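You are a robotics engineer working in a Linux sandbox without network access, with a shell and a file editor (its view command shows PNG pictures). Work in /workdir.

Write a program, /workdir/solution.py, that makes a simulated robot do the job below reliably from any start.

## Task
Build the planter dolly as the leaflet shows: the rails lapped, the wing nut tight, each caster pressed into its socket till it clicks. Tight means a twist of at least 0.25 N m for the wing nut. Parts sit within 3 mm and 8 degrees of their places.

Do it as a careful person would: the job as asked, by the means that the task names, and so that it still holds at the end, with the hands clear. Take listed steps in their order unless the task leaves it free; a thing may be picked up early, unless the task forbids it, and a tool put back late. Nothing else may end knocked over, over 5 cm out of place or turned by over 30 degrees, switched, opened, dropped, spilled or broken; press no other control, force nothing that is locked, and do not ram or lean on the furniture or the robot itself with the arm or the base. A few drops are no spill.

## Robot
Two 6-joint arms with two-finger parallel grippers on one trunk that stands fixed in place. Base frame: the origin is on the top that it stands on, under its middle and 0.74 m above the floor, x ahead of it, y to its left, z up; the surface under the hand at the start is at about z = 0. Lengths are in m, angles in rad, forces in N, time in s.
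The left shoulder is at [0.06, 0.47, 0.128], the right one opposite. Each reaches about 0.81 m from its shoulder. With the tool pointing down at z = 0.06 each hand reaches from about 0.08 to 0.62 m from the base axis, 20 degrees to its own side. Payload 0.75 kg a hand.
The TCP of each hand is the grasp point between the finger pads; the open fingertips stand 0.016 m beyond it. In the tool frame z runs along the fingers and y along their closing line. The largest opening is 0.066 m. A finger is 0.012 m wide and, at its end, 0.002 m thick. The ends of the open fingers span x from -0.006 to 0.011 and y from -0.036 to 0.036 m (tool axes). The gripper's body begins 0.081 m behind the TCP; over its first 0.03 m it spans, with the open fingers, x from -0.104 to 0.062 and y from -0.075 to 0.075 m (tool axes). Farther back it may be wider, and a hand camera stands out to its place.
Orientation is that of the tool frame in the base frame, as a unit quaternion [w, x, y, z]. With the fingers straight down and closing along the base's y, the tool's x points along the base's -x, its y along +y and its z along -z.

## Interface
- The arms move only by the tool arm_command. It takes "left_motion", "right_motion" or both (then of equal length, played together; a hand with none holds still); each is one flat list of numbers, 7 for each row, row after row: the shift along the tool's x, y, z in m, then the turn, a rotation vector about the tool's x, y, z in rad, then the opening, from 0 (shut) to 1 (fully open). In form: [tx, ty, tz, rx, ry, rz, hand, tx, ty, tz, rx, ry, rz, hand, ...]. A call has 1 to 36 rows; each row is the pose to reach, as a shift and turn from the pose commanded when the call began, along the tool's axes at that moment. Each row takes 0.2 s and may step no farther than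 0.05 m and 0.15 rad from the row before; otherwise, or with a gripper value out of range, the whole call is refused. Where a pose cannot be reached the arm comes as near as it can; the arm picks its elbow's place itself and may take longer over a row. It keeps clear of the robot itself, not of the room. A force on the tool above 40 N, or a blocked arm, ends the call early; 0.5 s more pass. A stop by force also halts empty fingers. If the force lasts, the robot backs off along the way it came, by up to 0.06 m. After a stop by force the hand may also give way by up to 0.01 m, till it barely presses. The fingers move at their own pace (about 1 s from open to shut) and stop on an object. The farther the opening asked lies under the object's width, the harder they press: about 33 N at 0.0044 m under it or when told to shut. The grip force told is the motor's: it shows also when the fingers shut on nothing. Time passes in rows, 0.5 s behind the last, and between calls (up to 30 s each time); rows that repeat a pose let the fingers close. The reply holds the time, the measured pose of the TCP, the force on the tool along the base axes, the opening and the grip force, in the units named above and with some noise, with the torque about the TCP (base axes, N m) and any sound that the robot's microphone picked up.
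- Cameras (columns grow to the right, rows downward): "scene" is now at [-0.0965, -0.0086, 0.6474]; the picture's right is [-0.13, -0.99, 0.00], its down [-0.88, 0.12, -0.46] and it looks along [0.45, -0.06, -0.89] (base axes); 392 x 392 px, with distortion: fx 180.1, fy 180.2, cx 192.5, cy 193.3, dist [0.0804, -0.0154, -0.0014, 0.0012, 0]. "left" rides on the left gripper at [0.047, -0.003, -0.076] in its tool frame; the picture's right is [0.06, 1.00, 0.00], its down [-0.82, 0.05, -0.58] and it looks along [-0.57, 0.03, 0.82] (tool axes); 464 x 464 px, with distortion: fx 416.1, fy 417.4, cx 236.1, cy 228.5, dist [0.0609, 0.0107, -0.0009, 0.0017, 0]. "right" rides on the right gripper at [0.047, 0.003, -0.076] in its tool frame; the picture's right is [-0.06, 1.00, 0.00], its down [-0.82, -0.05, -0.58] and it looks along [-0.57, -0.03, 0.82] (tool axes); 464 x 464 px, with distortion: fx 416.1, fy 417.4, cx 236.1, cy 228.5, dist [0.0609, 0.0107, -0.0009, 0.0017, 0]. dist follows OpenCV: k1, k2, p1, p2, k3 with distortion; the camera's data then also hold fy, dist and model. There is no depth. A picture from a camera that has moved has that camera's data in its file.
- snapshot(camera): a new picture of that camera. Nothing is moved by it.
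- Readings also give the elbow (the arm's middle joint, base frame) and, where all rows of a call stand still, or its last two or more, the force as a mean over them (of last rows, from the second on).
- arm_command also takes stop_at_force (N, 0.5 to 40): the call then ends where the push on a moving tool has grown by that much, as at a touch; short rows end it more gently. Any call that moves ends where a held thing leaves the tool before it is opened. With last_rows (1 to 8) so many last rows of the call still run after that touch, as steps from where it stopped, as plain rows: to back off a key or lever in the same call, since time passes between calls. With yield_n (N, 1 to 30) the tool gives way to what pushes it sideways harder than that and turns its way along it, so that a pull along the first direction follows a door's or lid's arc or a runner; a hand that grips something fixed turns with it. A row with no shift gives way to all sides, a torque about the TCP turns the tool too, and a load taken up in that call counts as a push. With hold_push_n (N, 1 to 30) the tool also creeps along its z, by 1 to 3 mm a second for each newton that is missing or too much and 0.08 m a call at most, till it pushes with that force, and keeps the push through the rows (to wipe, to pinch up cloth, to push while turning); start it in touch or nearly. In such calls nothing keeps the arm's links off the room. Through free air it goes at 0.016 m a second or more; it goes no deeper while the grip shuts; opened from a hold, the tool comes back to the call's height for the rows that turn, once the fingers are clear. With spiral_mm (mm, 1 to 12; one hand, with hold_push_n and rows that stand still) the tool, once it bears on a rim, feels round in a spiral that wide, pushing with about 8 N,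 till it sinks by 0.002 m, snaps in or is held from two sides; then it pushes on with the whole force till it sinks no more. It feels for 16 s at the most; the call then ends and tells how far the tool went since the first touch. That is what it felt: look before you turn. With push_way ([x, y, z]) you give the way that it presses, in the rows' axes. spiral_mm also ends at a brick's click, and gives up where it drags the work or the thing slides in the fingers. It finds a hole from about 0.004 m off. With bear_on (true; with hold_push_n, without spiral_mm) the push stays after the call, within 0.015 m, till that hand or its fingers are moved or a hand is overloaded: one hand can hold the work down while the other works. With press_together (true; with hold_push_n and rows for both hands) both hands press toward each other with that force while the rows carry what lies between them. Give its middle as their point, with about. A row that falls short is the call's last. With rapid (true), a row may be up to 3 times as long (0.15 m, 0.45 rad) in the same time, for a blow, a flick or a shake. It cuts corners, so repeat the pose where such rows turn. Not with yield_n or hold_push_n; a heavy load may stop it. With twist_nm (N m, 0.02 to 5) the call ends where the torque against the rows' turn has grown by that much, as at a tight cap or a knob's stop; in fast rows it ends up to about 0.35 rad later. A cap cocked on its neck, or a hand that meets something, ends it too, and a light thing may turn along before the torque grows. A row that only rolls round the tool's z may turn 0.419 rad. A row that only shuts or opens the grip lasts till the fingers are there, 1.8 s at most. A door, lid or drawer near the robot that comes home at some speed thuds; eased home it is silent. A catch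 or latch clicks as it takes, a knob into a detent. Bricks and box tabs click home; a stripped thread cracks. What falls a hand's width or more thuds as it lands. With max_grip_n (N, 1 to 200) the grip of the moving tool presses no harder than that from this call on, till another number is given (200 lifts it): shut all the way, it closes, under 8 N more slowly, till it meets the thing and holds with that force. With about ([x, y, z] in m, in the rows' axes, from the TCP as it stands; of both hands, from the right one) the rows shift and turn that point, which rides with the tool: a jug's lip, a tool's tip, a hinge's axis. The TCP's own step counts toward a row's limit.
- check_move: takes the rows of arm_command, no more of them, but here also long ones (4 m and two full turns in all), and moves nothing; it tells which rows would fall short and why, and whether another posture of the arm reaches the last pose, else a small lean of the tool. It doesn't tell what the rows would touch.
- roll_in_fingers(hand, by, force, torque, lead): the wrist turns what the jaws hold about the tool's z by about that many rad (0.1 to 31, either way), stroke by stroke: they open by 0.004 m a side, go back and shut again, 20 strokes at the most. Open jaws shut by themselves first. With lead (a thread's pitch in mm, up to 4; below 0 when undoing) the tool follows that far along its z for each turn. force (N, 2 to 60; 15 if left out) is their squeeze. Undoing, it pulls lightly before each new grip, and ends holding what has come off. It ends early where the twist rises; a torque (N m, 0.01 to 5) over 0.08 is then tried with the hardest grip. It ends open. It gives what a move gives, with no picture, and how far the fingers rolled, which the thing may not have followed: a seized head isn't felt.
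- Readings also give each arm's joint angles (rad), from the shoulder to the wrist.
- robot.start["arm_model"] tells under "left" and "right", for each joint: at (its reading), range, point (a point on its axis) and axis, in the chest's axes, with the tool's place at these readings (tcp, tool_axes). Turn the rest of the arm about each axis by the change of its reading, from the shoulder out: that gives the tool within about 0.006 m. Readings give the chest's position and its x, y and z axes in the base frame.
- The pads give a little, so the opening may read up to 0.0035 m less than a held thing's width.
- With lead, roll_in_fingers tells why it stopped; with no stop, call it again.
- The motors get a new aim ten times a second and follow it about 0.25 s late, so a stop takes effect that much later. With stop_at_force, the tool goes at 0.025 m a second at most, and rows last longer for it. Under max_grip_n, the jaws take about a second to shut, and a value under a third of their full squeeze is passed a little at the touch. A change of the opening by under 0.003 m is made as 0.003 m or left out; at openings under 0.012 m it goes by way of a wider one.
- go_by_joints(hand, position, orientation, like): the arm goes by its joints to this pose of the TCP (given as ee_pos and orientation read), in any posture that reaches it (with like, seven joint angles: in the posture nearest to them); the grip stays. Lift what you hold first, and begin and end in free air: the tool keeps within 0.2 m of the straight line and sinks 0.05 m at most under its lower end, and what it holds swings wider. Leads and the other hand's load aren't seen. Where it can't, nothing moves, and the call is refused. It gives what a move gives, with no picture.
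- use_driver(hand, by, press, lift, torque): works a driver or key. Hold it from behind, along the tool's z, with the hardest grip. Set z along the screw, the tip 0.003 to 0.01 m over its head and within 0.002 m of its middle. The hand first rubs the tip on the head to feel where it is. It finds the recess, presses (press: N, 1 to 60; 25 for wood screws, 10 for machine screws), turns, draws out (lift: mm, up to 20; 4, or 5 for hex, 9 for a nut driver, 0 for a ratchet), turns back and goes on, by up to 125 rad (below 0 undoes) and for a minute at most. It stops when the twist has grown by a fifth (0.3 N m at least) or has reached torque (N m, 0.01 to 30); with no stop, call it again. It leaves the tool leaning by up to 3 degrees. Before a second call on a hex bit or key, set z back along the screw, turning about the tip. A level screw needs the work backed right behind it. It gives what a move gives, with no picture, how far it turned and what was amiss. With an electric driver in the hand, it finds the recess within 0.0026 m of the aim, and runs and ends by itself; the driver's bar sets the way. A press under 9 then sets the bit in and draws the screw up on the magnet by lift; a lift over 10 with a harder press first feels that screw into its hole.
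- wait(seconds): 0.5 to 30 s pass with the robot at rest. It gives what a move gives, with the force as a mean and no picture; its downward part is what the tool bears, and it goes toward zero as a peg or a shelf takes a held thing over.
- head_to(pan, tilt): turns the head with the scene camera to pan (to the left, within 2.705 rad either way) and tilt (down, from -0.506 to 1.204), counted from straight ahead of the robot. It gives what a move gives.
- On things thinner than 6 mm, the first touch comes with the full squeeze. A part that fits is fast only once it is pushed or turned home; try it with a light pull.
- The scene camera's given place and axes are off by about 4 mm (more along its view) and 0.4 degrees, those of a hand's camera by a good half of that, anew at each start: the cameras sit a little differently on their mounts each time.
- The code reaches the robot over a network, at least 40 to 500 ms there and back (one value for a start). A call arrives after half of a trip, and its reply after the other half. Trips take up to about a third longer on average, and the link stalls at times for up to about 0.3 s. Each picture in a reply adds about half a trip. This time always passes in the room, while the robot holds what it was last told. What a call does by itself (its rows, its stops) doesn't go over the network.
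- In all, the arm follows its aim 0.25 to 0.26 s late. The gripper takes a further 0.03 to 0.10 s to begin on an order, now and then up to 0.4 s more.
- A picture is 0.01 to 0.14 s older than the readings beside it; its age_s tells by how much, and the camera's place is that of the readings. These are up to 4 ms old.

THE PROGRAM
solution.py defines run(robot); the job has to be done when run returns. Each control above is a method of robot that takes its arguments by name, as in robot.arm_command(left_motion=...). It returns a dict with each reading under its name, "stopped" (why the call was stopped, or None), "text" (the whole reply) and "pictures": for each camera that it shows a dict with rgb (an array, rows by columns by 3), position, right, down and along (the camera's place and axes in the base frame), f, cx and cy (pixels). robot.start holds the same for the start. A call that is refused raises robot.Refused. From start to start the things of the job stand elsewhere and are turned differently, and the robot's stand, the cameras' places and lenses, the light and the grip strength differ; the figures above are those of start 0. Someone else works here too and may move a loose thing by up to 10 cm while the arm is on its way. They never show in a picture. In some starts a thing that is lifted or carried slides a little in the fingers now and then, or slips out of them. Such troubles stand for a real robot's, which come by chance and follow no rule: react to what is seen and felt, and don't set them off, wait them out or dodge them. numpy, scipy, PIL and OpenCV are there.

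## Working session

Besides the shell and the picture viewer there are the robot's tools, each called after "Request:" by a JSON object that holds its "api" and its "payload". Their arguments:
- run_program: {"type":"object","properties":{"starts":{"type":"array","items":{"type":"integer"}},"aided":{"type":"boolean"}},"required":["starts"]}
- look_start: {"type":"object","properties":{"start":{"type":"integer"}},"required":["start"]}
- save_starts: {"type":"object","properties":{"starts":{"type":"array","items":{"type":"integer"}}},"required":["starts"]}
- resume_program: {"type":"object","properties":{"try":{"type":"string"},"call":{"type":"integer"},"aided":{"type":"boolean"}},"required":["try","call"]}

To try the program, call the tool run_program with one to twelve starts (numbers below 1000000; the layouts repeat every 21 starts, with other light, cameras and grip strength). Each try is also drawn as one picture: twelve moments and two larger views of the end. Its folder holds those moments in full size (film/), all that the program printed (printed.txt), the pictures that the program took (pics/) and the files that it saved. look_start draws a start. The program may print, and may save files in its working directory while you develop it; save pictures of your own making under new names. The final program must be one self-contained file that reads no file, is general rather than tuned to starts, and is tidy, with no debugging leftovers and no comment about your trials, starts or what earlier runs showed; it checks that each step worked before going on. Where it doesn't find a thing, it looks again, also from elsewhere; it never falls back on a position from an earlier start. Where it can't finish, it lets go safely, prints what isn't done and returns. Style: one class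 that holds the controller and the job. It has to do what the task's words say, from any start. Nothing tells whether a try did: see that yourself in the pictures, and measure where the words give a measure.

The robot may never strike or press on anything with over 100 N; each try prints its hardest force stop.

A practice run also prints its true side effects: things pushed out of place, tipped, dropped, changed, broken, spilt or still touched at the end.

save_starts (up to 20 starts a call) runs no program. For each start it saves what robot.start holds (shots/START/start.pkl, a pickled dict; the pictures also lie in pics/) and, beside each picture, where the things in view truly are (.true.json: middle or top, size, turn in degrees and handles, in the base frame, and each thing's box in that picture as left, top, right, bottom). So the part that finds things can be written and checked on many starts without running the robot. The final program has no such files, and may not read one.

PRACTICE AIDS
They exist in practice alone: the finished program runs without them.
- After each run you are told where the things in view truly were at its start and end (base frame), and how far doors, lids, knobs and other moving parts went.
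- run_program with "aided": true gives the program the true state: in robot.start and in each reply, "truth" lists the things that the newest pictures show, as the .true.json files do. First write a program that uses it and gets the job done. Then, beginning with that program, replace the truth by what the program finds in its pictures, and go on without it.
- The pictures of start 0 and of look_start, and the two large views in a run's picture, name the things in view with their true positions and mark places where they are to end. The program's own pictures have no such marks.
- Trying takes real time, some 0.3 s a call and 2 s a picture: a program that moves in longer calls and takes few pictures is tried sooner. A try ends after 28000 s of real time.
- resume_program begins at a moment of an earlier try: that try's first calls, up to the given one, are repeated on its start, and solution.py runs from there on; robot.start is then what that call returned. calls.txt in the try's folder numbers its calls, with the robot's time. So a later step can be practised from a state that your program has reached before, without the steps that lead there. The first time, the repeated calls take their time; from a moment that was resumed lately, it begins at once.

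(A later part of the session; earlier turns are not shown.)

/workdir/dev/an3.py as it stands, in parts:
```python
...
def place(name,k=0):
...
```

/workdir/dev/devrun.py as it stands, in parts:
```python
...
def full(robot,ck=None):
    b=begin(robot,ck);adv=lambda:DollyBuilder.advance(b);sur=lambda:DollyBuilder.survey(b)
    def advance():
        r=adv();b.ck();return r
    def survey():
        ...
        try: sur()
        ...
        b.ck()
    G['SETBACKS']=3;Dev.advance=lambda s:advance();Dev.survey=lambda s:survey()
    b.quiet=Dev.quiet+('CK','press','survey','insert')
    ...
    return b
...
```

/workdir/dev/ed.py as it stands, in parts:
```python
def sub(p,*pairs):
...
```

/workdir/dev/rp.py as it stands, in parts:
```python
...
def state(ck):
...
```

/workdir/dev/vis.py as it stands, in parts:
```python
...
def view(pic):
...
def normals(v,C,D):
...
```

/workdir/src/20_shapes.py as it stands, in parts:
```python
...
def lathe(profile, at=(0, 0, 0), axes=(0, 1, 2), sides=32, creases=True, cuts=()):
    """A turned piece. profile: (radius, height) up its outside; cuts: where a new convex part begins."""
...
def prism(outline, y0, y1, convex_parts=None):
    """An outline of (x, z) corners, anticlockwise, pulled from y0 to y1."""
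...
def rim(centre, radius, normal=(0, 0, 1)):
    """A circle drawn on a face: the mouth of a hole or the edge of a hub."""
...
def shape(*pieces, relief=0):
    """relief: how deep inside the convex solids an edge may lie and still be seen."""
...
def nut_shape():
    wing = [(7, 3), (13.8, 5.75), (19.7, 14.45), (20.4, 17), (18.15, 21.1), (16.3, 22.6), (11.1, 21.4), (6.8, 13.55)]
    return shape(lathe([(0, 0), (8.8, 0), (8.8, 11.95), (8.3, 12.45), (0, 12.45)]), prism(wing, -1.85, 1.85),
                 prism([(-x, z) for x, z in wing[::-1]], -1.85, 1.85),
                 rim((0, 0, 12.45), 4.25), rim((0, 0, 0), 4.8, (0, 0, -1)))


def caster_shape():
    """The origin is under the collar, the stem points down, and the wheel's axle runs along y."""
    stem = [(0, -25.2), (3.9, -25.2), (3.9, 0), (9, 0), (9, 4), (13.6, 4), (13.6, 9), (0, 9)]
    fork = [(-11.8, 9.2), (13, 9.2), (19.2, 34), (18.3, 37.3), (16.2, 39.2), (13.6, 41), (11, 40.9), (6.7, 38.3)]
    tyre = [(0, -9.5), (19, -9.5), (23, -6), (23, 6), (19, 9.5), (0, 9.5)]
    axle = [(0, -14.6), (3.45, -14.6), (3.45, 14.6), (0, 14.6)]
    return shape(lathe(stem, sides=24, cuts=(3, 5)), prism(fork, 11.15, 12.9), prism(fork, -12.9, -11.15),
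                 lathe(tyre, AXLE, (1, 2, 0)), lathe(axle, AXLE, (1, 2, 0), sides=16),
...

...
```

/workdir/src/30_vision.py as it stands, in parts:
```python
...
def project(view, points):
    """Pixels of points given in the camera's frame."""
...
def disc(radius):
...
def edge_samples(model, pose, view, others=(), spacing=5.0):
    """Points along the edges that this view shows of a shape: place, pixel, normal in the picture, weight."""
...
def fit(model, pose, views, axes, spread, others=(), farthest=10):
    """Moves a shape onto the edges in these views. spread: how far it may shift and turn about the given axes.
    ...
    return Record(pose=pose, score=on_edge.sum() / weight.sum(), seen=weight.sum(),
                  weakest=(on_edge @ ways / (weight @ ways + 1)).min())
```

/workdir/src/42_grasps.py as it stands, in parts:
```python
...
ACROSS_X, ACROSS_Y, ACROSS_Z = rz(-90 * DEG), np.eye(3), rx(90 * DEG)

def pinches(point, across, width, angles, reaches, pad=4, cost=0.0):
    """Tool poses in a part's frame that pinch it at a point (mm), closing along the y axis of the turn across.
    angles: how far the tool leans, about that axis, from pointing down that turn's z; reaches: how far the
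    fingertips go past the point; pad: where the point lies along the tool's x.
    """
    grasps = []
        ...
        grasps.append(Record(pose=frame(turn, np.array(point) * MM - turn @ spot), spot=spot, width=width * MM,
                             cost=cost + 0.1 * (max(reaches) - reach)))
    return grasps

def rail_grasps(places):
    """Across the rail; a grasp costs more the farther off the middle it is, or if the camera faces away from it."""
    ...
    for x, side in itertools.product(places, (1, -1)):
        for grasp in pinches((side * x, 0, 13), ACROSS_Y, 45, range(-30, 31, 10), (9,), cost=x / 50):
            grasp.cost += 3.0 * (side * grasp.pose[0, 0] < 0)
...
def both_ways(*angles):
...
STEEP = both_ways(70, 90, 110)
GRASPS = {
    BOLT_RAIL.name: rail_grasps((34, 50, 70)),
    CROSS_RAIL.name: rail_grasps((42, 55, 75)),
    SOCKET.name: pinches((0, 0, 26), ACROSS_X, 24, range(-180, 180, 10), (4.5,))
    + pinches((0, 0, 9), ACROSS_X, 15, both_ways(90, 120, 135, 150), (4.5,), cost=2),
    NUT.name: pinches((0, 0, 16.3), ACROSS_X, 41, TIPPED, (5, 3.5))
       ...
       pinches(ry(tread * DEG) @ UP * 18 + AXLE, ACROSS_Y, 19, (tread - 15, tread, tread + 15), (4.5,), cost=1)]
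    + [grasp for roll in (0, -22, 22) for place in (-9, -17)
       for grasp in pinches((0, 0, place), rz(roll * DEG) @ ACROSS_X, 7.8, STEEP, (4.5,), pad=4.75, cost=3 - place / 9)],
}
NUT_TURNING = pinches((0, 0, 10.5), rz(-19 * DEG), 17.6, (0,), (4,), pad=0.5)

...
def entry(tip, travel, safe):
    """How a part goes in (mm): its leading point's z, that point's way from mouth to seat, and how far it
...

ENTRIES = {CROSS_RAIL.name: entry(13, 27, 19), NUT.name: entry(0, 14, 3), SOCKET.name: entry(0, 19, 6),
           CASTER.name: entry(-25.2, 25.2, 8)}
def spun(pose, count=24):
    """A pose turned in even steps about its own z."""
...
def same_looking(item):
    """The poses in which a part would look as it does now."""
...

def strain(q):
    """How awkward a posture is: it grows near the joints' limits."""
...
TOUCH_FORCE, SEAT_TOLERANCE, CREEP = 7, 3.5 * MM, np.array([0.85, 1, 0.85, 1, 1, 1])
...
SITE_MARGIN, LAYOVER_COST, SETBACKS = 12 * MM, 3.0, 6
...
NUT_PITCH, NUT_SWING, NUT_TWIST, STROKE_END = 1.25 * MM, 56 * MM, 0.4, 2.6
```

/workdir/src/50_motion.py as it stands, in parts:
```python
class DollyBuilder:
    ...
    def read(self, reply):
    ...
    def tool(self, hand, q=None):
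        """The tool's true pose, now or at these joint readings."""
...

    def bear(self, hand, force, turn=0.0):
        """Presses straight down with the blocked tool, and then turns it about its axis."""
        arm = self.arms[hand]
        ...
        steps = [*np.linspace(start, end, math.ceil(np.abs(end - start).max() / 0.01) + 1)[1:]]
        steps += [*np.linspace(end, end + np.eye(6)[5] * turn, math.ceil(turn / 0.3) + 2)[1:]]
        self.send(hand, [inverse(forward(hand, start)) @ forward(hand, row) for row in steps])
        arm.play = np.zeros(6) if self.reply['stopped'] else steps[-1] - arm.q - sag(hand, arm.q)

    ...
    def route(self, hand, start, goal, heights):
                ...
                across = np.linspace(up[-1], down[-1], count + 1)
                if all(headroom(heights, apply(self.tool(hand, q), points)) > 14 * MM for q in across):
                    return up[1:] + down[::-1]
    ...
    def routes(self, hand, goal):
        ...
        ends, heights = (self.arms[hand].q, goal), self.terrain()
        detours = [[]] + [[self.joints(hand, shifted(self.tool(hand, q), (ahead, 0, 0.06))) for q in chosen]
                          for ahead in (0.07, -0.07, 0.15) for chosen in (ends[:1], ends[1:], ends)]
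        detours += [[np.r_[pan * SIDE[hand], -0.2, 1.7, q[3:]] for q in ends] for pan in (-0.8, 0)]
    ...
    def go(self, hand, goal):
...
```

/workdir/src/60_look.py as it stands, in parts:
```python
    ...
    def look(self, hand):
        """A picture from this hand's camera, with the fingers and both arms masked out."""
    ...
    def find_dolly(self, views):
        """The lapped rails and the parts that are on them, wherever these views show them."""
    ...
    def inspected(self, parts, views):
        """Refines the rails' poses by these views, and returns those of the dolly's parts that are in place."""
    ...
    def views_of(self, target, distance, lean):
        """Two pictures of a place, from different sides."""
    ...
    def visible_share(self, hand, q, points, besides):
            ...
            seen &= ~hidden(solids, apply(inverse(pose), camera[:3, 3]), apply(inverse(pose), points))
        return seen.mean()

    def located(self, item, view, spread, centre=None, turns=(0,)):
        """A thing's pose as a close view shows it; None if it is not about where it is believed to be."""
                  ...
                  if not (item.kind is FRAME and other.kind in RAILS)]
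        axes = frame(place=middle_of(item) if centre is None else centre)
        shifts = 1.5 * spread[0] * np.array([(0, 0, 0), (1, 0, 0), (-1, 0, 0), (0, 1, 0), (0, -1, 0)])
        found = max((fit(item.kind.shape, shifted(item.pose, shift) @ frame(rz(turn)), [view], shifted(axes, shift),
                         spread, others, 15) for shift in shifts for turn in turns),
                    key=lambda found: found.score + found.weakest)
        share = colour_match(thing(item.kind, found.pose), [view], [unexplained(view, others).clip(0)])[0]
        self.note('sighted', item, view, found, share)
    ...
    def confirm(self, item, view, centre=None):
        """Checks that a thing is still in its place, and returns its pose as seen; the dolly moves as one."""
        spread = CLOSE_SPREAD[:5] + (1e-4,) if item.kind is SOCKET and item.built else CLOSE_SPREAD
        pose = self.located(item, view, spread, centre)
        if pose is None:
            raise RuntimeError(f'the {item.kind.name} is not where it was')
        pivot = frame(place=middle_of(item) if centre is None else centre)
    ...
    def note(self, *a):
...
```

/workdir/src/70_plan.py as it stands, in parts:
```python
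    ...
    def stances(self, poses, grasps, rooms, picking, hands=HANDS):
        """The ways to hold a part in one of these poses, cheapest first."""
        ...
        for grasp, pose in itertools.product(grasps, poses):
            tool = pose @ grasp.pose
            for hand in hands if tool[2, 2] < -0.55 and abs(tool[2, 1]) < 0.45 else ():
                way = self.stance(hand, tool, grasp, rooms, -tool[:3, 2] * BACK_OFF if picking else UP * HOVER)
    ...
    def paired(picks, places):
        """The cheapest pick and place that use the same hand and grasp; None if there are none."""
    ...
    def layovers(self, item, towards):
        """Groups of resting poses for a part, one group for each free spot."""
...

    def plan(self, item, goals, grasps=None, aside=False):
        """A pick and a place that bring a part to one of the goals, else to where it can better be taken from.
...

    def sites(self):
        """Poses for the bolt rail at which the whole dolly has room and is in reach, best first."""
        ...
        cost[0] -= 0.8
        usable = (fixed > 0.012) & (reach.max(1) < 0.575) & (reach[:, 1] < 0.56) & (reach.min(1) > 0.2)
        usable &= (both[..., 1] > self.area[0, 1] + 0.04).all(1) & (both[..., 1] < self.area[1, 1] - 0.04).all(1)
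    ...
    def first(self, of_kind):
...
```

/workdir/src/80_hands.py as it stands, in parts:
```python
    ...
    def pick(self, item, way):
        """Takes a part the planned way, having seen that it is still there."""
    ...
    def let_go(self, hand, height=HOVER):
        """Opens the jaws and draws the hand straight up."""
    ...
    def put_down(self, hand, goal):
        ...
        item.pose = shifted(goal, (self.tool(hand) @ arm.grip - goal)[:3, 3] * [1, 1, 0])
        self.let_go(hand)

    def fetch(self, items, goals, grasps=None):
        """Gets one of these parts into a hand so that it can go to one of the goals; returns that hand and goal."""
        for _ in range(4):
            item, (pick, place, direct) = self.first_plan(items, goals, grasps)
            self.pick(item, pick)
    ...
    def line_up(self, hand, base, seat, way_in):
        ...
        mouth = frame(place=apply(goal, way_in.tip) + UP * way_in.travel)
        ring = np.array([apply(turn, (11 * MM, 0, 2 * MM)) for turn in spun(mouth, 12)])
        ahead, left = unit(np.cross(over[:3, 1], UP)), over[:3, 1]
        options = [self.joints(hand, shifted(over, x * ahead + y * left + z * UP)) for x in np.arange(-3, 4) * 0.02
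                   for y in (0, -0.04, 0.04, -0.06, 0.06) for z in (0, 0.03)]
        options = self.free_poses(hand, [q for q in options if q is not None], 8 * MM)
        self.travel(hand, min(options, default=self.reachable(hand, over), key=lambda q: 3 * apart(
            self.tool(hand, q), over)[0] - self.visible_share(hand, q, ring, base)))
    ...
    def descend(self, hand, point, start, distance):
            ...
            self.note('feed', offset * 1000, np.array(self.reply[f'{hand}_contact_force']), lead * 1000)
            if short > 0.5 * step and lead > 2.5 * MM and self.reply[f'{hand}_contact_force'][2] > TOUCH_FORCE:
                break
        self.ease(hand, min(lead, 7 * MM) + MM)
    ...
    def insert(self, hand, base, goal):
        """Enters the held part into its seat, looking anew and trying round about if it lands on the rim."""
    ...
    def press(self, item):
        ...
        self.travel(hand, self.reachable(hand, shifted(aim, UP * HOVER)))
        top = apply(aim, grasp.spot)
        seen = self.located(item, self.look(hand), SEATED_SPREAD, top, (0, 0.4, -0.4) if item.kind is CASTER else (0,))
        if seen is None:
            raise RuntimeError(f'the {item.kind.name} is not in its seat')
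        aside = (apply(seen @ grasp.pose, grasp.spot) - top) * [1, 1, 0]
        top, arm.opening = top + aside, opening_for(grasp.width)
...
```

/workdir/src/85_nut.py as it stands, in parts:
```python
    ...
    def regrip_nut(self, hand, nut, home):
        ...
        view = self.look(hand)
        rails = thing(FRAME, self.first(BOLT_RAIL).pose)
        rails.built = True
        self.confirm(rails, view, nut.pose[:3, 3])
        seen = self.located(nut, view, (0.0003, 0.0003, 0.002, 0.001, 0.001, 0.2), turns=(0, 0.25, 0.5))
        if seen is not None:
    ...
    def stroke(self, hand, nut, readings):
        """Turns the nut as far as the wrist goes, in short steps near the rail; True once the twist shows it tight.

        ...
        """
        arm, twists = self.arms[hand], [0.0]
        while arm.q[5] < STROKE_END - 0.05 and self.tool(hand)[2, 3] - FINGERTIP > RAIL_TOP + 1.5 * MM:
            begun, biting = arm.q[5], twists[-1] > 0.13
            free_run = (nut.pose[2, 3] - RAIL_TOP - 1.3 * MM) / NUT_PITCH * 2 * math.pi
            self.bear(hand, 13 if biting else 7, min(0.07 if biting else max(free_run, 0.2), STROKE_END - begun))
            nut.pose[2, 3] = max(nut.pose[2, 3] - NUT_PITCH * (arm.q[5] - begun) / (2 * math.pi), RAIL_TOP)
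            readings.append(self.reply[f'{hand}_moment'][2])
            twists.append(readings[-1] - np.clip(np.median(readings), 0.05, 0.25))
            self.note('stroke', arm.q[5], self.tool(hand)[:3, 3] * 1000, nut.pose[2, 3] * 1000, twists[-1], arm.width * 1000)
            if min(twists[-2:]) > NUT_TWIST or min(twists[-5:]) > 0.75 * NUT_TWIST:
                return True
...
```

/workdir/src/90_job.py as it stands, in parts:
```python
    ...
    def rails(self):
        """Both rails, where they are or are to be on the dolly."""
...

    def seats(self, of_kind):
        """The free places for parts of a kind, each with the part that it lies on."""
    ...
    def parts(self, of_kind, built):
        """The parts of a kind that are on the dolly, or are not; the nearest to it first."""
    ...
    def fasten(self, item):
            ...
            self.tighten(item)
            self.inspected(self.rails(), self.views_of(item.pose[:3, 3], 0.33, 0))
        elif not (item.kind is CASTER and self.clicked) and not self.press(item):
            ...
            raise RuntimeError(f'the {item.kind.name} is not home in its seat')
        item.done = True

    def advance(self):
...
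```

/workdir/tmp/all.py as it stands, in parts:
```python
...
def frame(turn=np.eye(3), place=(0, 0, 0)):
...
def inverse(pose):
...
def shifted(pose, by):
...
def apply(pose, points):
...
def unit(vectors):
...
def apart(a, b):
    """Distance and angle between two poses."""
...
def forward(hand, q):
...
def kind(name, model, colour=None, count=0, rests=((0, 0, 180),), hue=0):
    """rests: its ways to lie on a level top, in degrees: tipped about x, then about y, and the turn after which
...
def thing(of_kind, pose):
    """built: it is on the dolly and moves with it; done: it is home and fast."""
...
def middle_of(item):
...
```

```bash
cd /workdir; cat dev/ed.py; cp -r src tmp/src_w7a; python3 - <<'E'
import sys;sys.path.insert(0,'dev')
from ed import sub
sub('src/20_shapes.py',
("""    wing = [(7, 3), (13.8, 5.75), (19.7, 14.45), (20.4, 17), (18.15, 21.1), (16.3, 22.6), (11.1, 21.4), (6.8, 13.55)]
    return shape(lathe([(0, 0), (8.8, 0), (8.8, 11.95), (8.3, 12.45), (0, 12.45)]), prism(wing, -1.85, 1.85),
                 prism([(-x, z) for x, z in wing[::-1]], -1.85, 1.85),
                 rim((0, 0, 12.45), 4.25), rim((0, 0, 0), 4.8, (0, 0, -1)))""",
"""    wing = [(7, 3), (14, 5.85), (19.95, 14.4), (20.6, 16.7), (18.55, 21.5), (16.3, 22.9), (11.2, 21.6), (6.75, 13.2)]
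    return shape(lathe([(0, 0), (9.05, 0), (9.05, 12.2), (8.55, 12.7), (0, 12.7)]), prism(wing, -1.9, 1.9),
                 prism([(-x, z) for x, z in wing[::-1]], -1.9, 1.9),
                 rim((0, 0, 12.7), 4.3), rim((0, 0, 0), 4.8, (0, 0, -1)))"""),
("(9, 4), (13.6, 4), (13.6, 9), (0, 9)]","(9, 4), (13.4, 4), (13.4, 9), (0, 9)]"),
("(19, -9.5), (23, -6), (23, 6), (19, 9.5)","(18.9, -9.5), (22.85, -6), (22.85, 6), (18.9, 9.5)"),
("[(0, -14.6), (3.45, -14.6), (3.45, 14.6), (0, 14.6)]","[(0, -14.4), (3.3, -14.4), (3.3, 14.4), (0, 14.4)]"),
("prism(fork, 11.15, 12.9), prism(fork, -12.9, -11.15)","prism(fork, 11.2, 12.75), prism(fork, -12.75, -11.2)"))
sub('src/42_grasps.py',
("def pinches(point, across, width, angles, reaches, pad=4, cost=0.0):","def pinches(point, across, width, angles, reaches, pad=4, cost=0.0, early=0):"),
("""fingertips go past the point; pad: where the point lies along the tool's x.
""","""fingertips go past the point; pad: where the point lies along the tool's x; early: how far over its seat
    the part has to be let go.
"""),
("cost=cost + 0.1 * (max(reaches) - reach)))","cost=cost + 0.1 * (max(reaches) - reach), early=early * MM))"),
("def rail_grasps(places):","def rail_grasps(places, cost):"),
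("(9,), cost=x / 50):","(9,), cost=cost + x / 50):"),
("rail_grasps((34, 50, 70)),","rail_grasps((34, 50, 70), 0),"),
("rail_grasps((42, 55, 75)),","""rail_grasps((42, 55, 75), 8)
    + pinches((0, 0, 22.5), ACROSS_Y, 45, (0, -10, 10), (3,), pad=4.75, early=10),"""),
("both_ways(90, 120, 135, 150), (4.5,), cost=2)","both_ways(120, 135, 150), (4.5,), cost=2)"),
("""for roll in (0, -22, 22) for place in (-9, -17)
       for grasp in pinches((0, 0, place), rz(roll * DEG) @ ACROSS_X, 7.8, STEEP, (4.5,), pad=4.75, cost=3 - place / 9)],""",
"""for roll in (0, -22, 22) for place, angles in ((-11, both_ways(110)), (-18.5, STEEP))
       for grasp in pinches((0, 0, place), rz(roll * DEG) @ ACROSS_X, 7.8, angles, (4.5,), pad=4.75, cost=3 - place / 9)],"""),
("rz(-19 * DEG), 17.6,","rz(-19 * DEG), 18,"),
("entry(13, 27, 19), NUT.name: entry(0, 14, 3)","entry(13, 27, 17.5), NUT.name: entry(0, 14, 2)"))
sub('src/30_vision.py',
("""                  weakest=(on_edge @ ways / (weight @ ways + 1)).min())
""","""                  weakest=(on_edge @ ways / (weight @ ways + 1)).min())


def edge_maps(view):
    \"\"\"For each of eight directions: how clear an edge across it lies at or beside each pixel.\"\"\"
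    total, maps = (view.gx ** 2 + view.gy ** 2).sum(2) + 1e-3, []
    for angle in np.arange(8) * math.pi / 8:
        across = ((view.gx * math.cos(angle) + view.gy * math.sin(angle)) ** 2).sum(2)
        strength = np.sqrt(across) * (across / total) ** 2
        maps.append(np.pad((cv2.dilate(strength / (strength + 5), disc(1)) * view.free)[1:-1, 1:-1], 1))
    return np.array(maps)


def likely_moves(samples, view, centre, stray, swing):
    \"\"\"The moves over the table, of up to stray and with a turn of up to swing about the centre, that best bring
    these samples of an outline onto edges.\"\"\"
    some = slice(None, None, len(samples.weights) // 150 + 1)
    points, weights = apply(view.pose, samples.places[some]) - centre, samples.weights[some]
    angles = np.arctan2(samples.normals[some, 1], samples.normals[some, 0])
    step = 3.5 * samples.places[:, 2].mean() / view.f
    across, around = round(stray / step), round(swing * np.hypot(*points[:, :2].T).mean() / step)
    shifts = np.mgrid[-across:across + 1, -across:across + 1, :1].reshape(3, -1).T * step
    turns, maps, merits = np.arange(-around, around + 1) * swing / max(around, 1), edge_maps(view), []
    for turn in turns:
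        places = apply(inverse(view.pose), points @ rz(turn).T + centre) + (shifts @ view.pose[:3, :3])[:, None]
        pixels = np.rint(project(view, places)).astype(int).clip(0, np.array(view.free.shape[::-1]) - 1)
        ways = np.rint((angles - turn) / (math.pi / 8)).astype(int) % 8
        merits.append(maps[ways, pixels[..., 1], pixels[..., 0]] @ weights / weights.sum()
                      - 3 * np.linalg.norm(shifts, axis=1) - 0.1 * abs(turn))
    merits, moves = np.array(merits), []
    for _ in range(3):
        turn, shift = np.unravel_index(merits.argmax(), merits.shape)
        moves.append(frame(rz(turns[turn]), centre + shifts[shift]) @ frame(place=-centre))
        merits[max(turn - 2, 0):turn + 3, np.linalg.norm(shifts - shifts[shift], axis=1) < 2.5 * step] = -1
    return moves
"""))
sub('src/60_look.py',
("""    def located(self, item, view, spread, centre=None, turns=(0,)):""","""    def located(self, item, view, spread, centre=None, stray=0.02, swing=0.2):"""),
("""        axes = frame(place=middle_of(item) if centre is None else centre)
        shifts = 1.5 * spread[0] * np.array([(0, 0, 0), (1, 0, 0), (-1, 0, 0), (0, 1, 0), (0, -1, 0)])
        found = max((fit(item.kind.shape, shifted(item.pose, shift) @ frame(rz(turn)), [view], shifted(axes, shift),
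                         spread, others, 15) for shift in shifts for turn in turns),
                    key=lambda found: found.score + found.weakest)
""","""        centre = middle_of(item) if centre is None else centre
        samples = edge_samples(item.kind.shape, item.pose, view, others)
        moves = [np.eye(4)] + (likely_moves(samples, view, centre, stray, swing) if len(samples.weights) else [])
        found = max((fit(item.kind.shape, move @ item.pose, [view], frame(place=apply(move, centre)), spread, others, 7)
                     for move in moves), key=lambda found: found.score + found.weakest)
"""),
("""        spread = CLOSE_SPREAD[:5] + (1e-4,) if item.kind is SOCKET and item.built else CLOSE_SPREAD
        pose = self.located(item, view, spread, centre)
        if pose is None:
""","""        if item.kind is SOCKET and item.pose[2, 2] > 0.9:
            pose = self.located(item, view, CLOSE_SPREAD[:5] + (1e-4,), centre, swing=0)
        else:
            pose = self.located(item, view, CLOSE_SPREAD, centre)
        if pose is None:
            item.done &= item.kind is not SOCKET
"""),
("""        \"\"\"How many of these points the hand's camera would see at these joint angles.\"\"\"""",
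"""        \"\"\"How many of these points the hand's camera would see at these joint angles; slanting sight counts less.\"\"\""""),
("        return seen.mean()","        return (seen * unit(points - camera[:3, 3])[:, 2] ** 2).mean()"))
sub('src/50_motion.py',
("for q in across):","for q in across[1:-1]):"),
("""shifted(self.tool(hand, q), (ahead, 0, 0.06))) for q in chosen]
                          for ahead in (0.07, -0.07, 0.15) for chosen in (ends[:1], ends[1:], ends)]""",
"""shifted(self.tool(hand, q), (*aside, 0.06))) for q in chosen]
                          for aside in ((0.07, 0), (-0.07, 0), (0.15, 0), (0, 0.07), (0, -0.07))
                          for chosen in (ends[:1], ends[1:], ends)]"""),
("""    def bear(self, hand, force, turn=0.0):
        \"\"\"Presses straight down with the blocked tool, and then turns it about its axis.\"\"\"""",
"""    def bear(self, hand, force, turn=0.0, stride=0.3, **options):
        \"\"\"Presses straight down with the blocked tool, and then turns it about its axis, by stride in each row.\"\"\""""),
("math.ceil(turn / 0.3) + 2)[1:]]","math.ceil(turn / stride) + 2)[1:]]"),
("forward(hand, row) for row in steps])\n","forward(hand, row) for row in steps], **options)\n"))
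sub('src/70_plan.py',
("""            tool = pose @ grasp.pose
""","""            tool = shifted(pose @ grasp.pose, UP * (0 if picking else grasp.early))
"""),
("""        usable = (fixed > 0.012) &""","""        mast = np.linalg.norm(both, axis=2).min(1)
        cost += 20 * np.maximum(0.17 - mast, 0)
        usable = (fixed > 0.012) & (mast > 0.125) &"""))
s=open('src/70_plan.py').read()
a=s.index("    def plan(self");b=s.index("    def sites(self")
s=s[:a]+'''    def onward(self, item, pose, places, rooms):
        """The cheapest pick and place that bring a part from this resting pose to one of the places."""
        again = spun(pose, 12 if abs(pose[2, 2]) > 0.9 else 4) if item.kind is SOCKET else [pose]
        return self.paired([way for place in places
                            for way in self.stances(again, [place.grasp], rooms, True, [place.hand])], places)

    def first_legs(self, item, picks, rooms, towards):
        """For each free spot: the picks and places that lay a part down there."""
        for poses in itertools.islice(self.layovers(item, towards), 40):
            legs = (self.paired(picks, [way for pick in picks for way in self.stances(
                [pose], [pick.grasp], rooms, False, [pick.hand])]) for pose in poses)
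            yield [leg for leg in legs if leg]

    def via_layover(self, item, picks, places, rooms, limit):
        """The first pick and place of the cheapest way to the places with one layover; None unless under the limit."""
        least, best, finds = picks[0].cost + places[0].cost + LAYOVER_COST + 3, None, 0
        spots = self.first_legs(item, picks, rooms, places[0].pose[:3, 3])
        while limit > least and finds < 6 and (legs := next(spots, None)) is not None:
            for leg in legs:
                rest = self.onward(item, leg[1].pose, places, rooms)
                cost = sum(way.cost for way in leg + rest) + LAYOVER_COST if rest else math.inf
                if cost < limit:
                    best, limit = leg, cost
            finds += limit < math.inf
        return best

    def plan(self, item, goals, grasps=None, aside=False):
        """A pick and a place that bring a part to one of the goals, else to where it can better be taken from.

        Returns the pick, the place, and whether that place is a goal.
        """
        rooms, usual, towards = self.rooms([item]), GRASPS[item.kind.name], goals[0][:3, 3]
        picks = self.stances(same_looking(item), usual if grasps is None else usual + grasps, rooms, True)
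        places = self.stances(goals, grasps or usual, rooms, False)
        if item.kind in (SOCKET, CASTER):
            places = [way for way in places if (way.pose @ way.grasp.pose @ self.arms[way.hand].mount)[2, 2] < -0.6]
        direct = None if aside else self.paired(picks, places)
        picks = one_of_each(picks)
        for _ in range(3):
            if not picks or not places:
                break
            places = one_of_each(places)
            leg = self.via_layover(item, picks, places, rooms, direct[0].cost + direct[1].cost if direct else math.inf)
            if leg or direct:
                return *(leg or direct), not leg
            stops = [pose for poses in itertools.islice(self.layovers(item, towards), 5) for pose in poses]
            places = self.stances([pose for pose in stops if self.onward(item, pose, places, rooms)], usual, rooms, False)
        for legs in self.first_legs(item, picks, rooms, towards) if aside else ():
            if legs:
                return *legs[0], False
        raise RuntimeError(f'there is no room to {"place" if picks else "take"} the {item.kind.name}')

'''+s[b:]
open('src/70_plan.py','w').write(s)
sub('src/42_grasps.py',
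("def strain(q):",'''def one_of_each(ways):
    """Of these ways to hold a part, which come cheapest first, the first for each hand and grasp."""
    return sorted({(way.hand, id(way.grasp)): way for way in ways[::-1]}.values(), key=lambda way: way.cost)


def strain(q):'''))
sub('src/80_hands.py',
("for _ in range(4):\n            item, (pick","for _ in range(5):\n            item, (pick"),
("apply(turn, (11 * MM, 0, 2 * MM)) for turn in spun(mouth, 12)])","apply(turn, (radius, 0, 2 * MM)) for turn in spun(mouth, 12) for radius in (0.01, 0.02)])"),
("for y in (0, -0.04, 0.04, -0.06, 0.06) for z","for y in (0, *both_ways(0.04, 0.06, 0.08)) for z"),
("key=lambda q: 3 * apart(","key=lambda q: 2.5 * apart("),
("""            if short > 0.5 * step and lead > 2.5 * MM and self.reply[f'{hand}_contact_force'][2] > TOUCH_FORCE:
""","""            blocked = short > 0.5 * step and lead > 2.5 * MM and self.reply[f'{hand}_contact_force'][2] > TOUCH_FORCE
            if blocked or self.reply['stopped']:
"""),
("""        top = apply(aim, grasp.spot)
        seen = self.located(item, self.look(hand), SEATED_SPREAD, top, (0, 0.4, -0.4) if item.kind is CASTER else (0,))
""","""        top, subject = apply(aim, grasp.spot), self.lapped() if item.kind is CROSS_RAIL else item
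        seen = self.located(subject, self.look(hand), SEATED_SPREAD, item.pose[:3, 3] + UP * RAIL_TOP,
                            swing=0.5 if item.kind is CASTER else 0.1)
"""),
("aside = (apply(seen @ grasp.pose, grasp.spot) - top) * [1, 1, 0]","aside = (apply(seen @ inverse(subject.pose), top) - top) * [1, 1, 0]"))
sub('src/85_nut.py',
("""        rails = thing(FRAME, self.first(BOLT_RAIL).pose)
        rails.built = True
        self.confirm(rails, view, nut.pose[:3, 3])
        seen = self.located(nut, view, (0.0003, 0.0003, 0.002, 0.001, 0.001, 0.2), turns=(0, 0.25, 0.5))""",
"""        self.confirm(self.lapped(), view, nut.pose[:3, 3])
        seen = self.located(nut, view, (0.0003, 0.0003, 0.002, 0.001, 0.001, 0.2), stray=0, swing=0.6)"""),
("as far as the wrist goes, in short steps near the rail;","as far as the wrist goes, slowly near the rail;"),
("""        arm, twists = self.arms[hand], [0.0]
""","""        arm, twists, biting = self.arms[hand], [0.0], False
"""),
("""            begun, biting = arm.q[5], twists[-1] > 0.13
            free_run = (nut.pose[2, 3] - RAIL_TOP - 1.3 * MM) / NUT_PITCH * 2 * math.pi
            self.bear(hand, 13 if biting else 7, min(0.07 if biting else max(free_run, 0.2), STROKE_END - begun))
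""","""            begun = arm.q[5]
            if biting:
                self.bear(hand, 13, 0.05)
            else:
                stride = 0.06 if nut.pose[2, 3] < RAIL_TOP + 3.5 * MM else 0.3
                self.bear(hand, 7, min(27 * stride, STROKE_END - begun), stride, twist_nm=0.12)
"""),
("""            self.note('stroke', arm.q[5], self.tool(hand)[:3, 3] * 1000, nut.pose[2, 3] * 1000, twists[-1], arm.width * 1000)
""","""            biting = twists[-1] > 0.13 or bool(self.reply['stopped'])
            self.note('stroke', arm.q[5], self.tool(hand)[:3, 3] * 1000, nut.pose[2, 3] * 1000, twists[-1], arm.width * 1000, self.reply['stopped'])
"""))
sub('src/90_job.py',
("    def seats(self, of_kind):",'''    def lapped(self):
        """Both rails as one thing."""
        return Record(kind=FRAME, pose=self.first(BOLT_RAIL).pose, built=True, done=True)

    def seats(self, of_kind):'''),
("""        else:
            self.let_go(hand)
""","""        else:
            item.done = of_kind is SOCKET and depth > SOCKET_NECK - SEAT_TOLERANCE
            self.let_go(hand)
"""),
("self.inspected(self.rails(), self.views_of(item.pose[:3, 3], 0.33, 0))","item.done = True\n            self.find_dolly(self.views_of(item.pose[:3, 3], 0.33, 0))"))
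E
sed -i "s/G\['SETBACKS'\]=3;//" dev/devrun.py
cat > dev/f3.py <<'E'
from rp import *
b=state('037_start6/ck391.pkl')
it=b.parts(SOCKET,False)[0];seats=b.seats(SOCKET)
for start in (it.pose,shifted(SOCKET.rests[2].pose,(.15,-.014,0)),shifted(SOCKET.rests[3].pose,(.45,.3,0))):
  it.pose=start
  for k in range(5):
    t=time.time();p,q,d=b.plan(it,[s for _,s in seats]);print(k,p.hand,round(p.cost,1),round(q.cost,1),d,q.pose[:3,3],q.pose[:3,2],(q.pose@q.grasp.pose)[:3,2],(p.pose@p.grasp.pose)[:3,2],round(time.time()-t,1));it.pose=q.pose
    if d: break
E
python3 dev/f3.py
```

```text
def sub(p,*pairs):
    p='/workdir/src/'+p;s=open(p).read()
    for a,b in pairs:
        assert a in s,(p,a)
        s=s.replace(a,b)
    open(p,'w').write(s)
0 right 0.0 0.1 False [0.13 0.08 0.01] [ 0. -1.  0.] [ 0.  0. -1.] [-0. -0. -1.] 2.3
1 left 0.0 0.0 False [0.13 0.08 0.01] [ 0. -1.  0.] [ 0.  0. -1.] [ 0.  0. -1.] 5.0
2 left 0.0 0.0 False [0.13 0.08 0.01] [ 0. -1.  0.] [ 0.  0. -1.] [ 0.  0. -1.] 5.1
3 left 0.0 0.0 False [0.13 0.08 0.01] [ 0. -1.  0.] [ 0.  0. -1.] [ 0.  0. -1.] 5.2
4 left 0.0 0.0 False [0.13 0.08 0.01] [ 0. -1.  0.] [ 0.  0. -1.] [ 0.  0. -1.] 5.2Traceback (most recent call last):
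  File "<stdin>", line 3, in <module>
  File "/workdir/dev/ed.py", line 2, in sub
    p='/workdir/src/'+p;s=open(p).read()
                          ~~~~^^^
FileNotFoundError: [Errno 2] No such file or directory: '/workdir/src/src/20_shapes.py'
Traceback (most recent call last):
  File "/workdir/dev/f3.py", line 7, in <module>
    t=time.time();p,q,d=b.plan(it,[s for _,s in seats]);print(k,p.hand,round(p.cost,1),round(q.cost,1),d,q.pose[:3,3],q.pose[:3,2],(q.pose@q.grasp.pose)[:3,2],(p.pose@p.grasp.pose)[:3,2],round(time.time()-t,1));it.pose=q.pose
                        ~~~~~~^^^^^^^^^^^^^^^^^^^^^^^^^
  File "/workdir/tmp/all.py", line 1427, in plan
    raise RuntimeError(f'the {item.kind.name} cannot be brought any nearer')
RuntimeError: the socket cannot be brought any nearer
```

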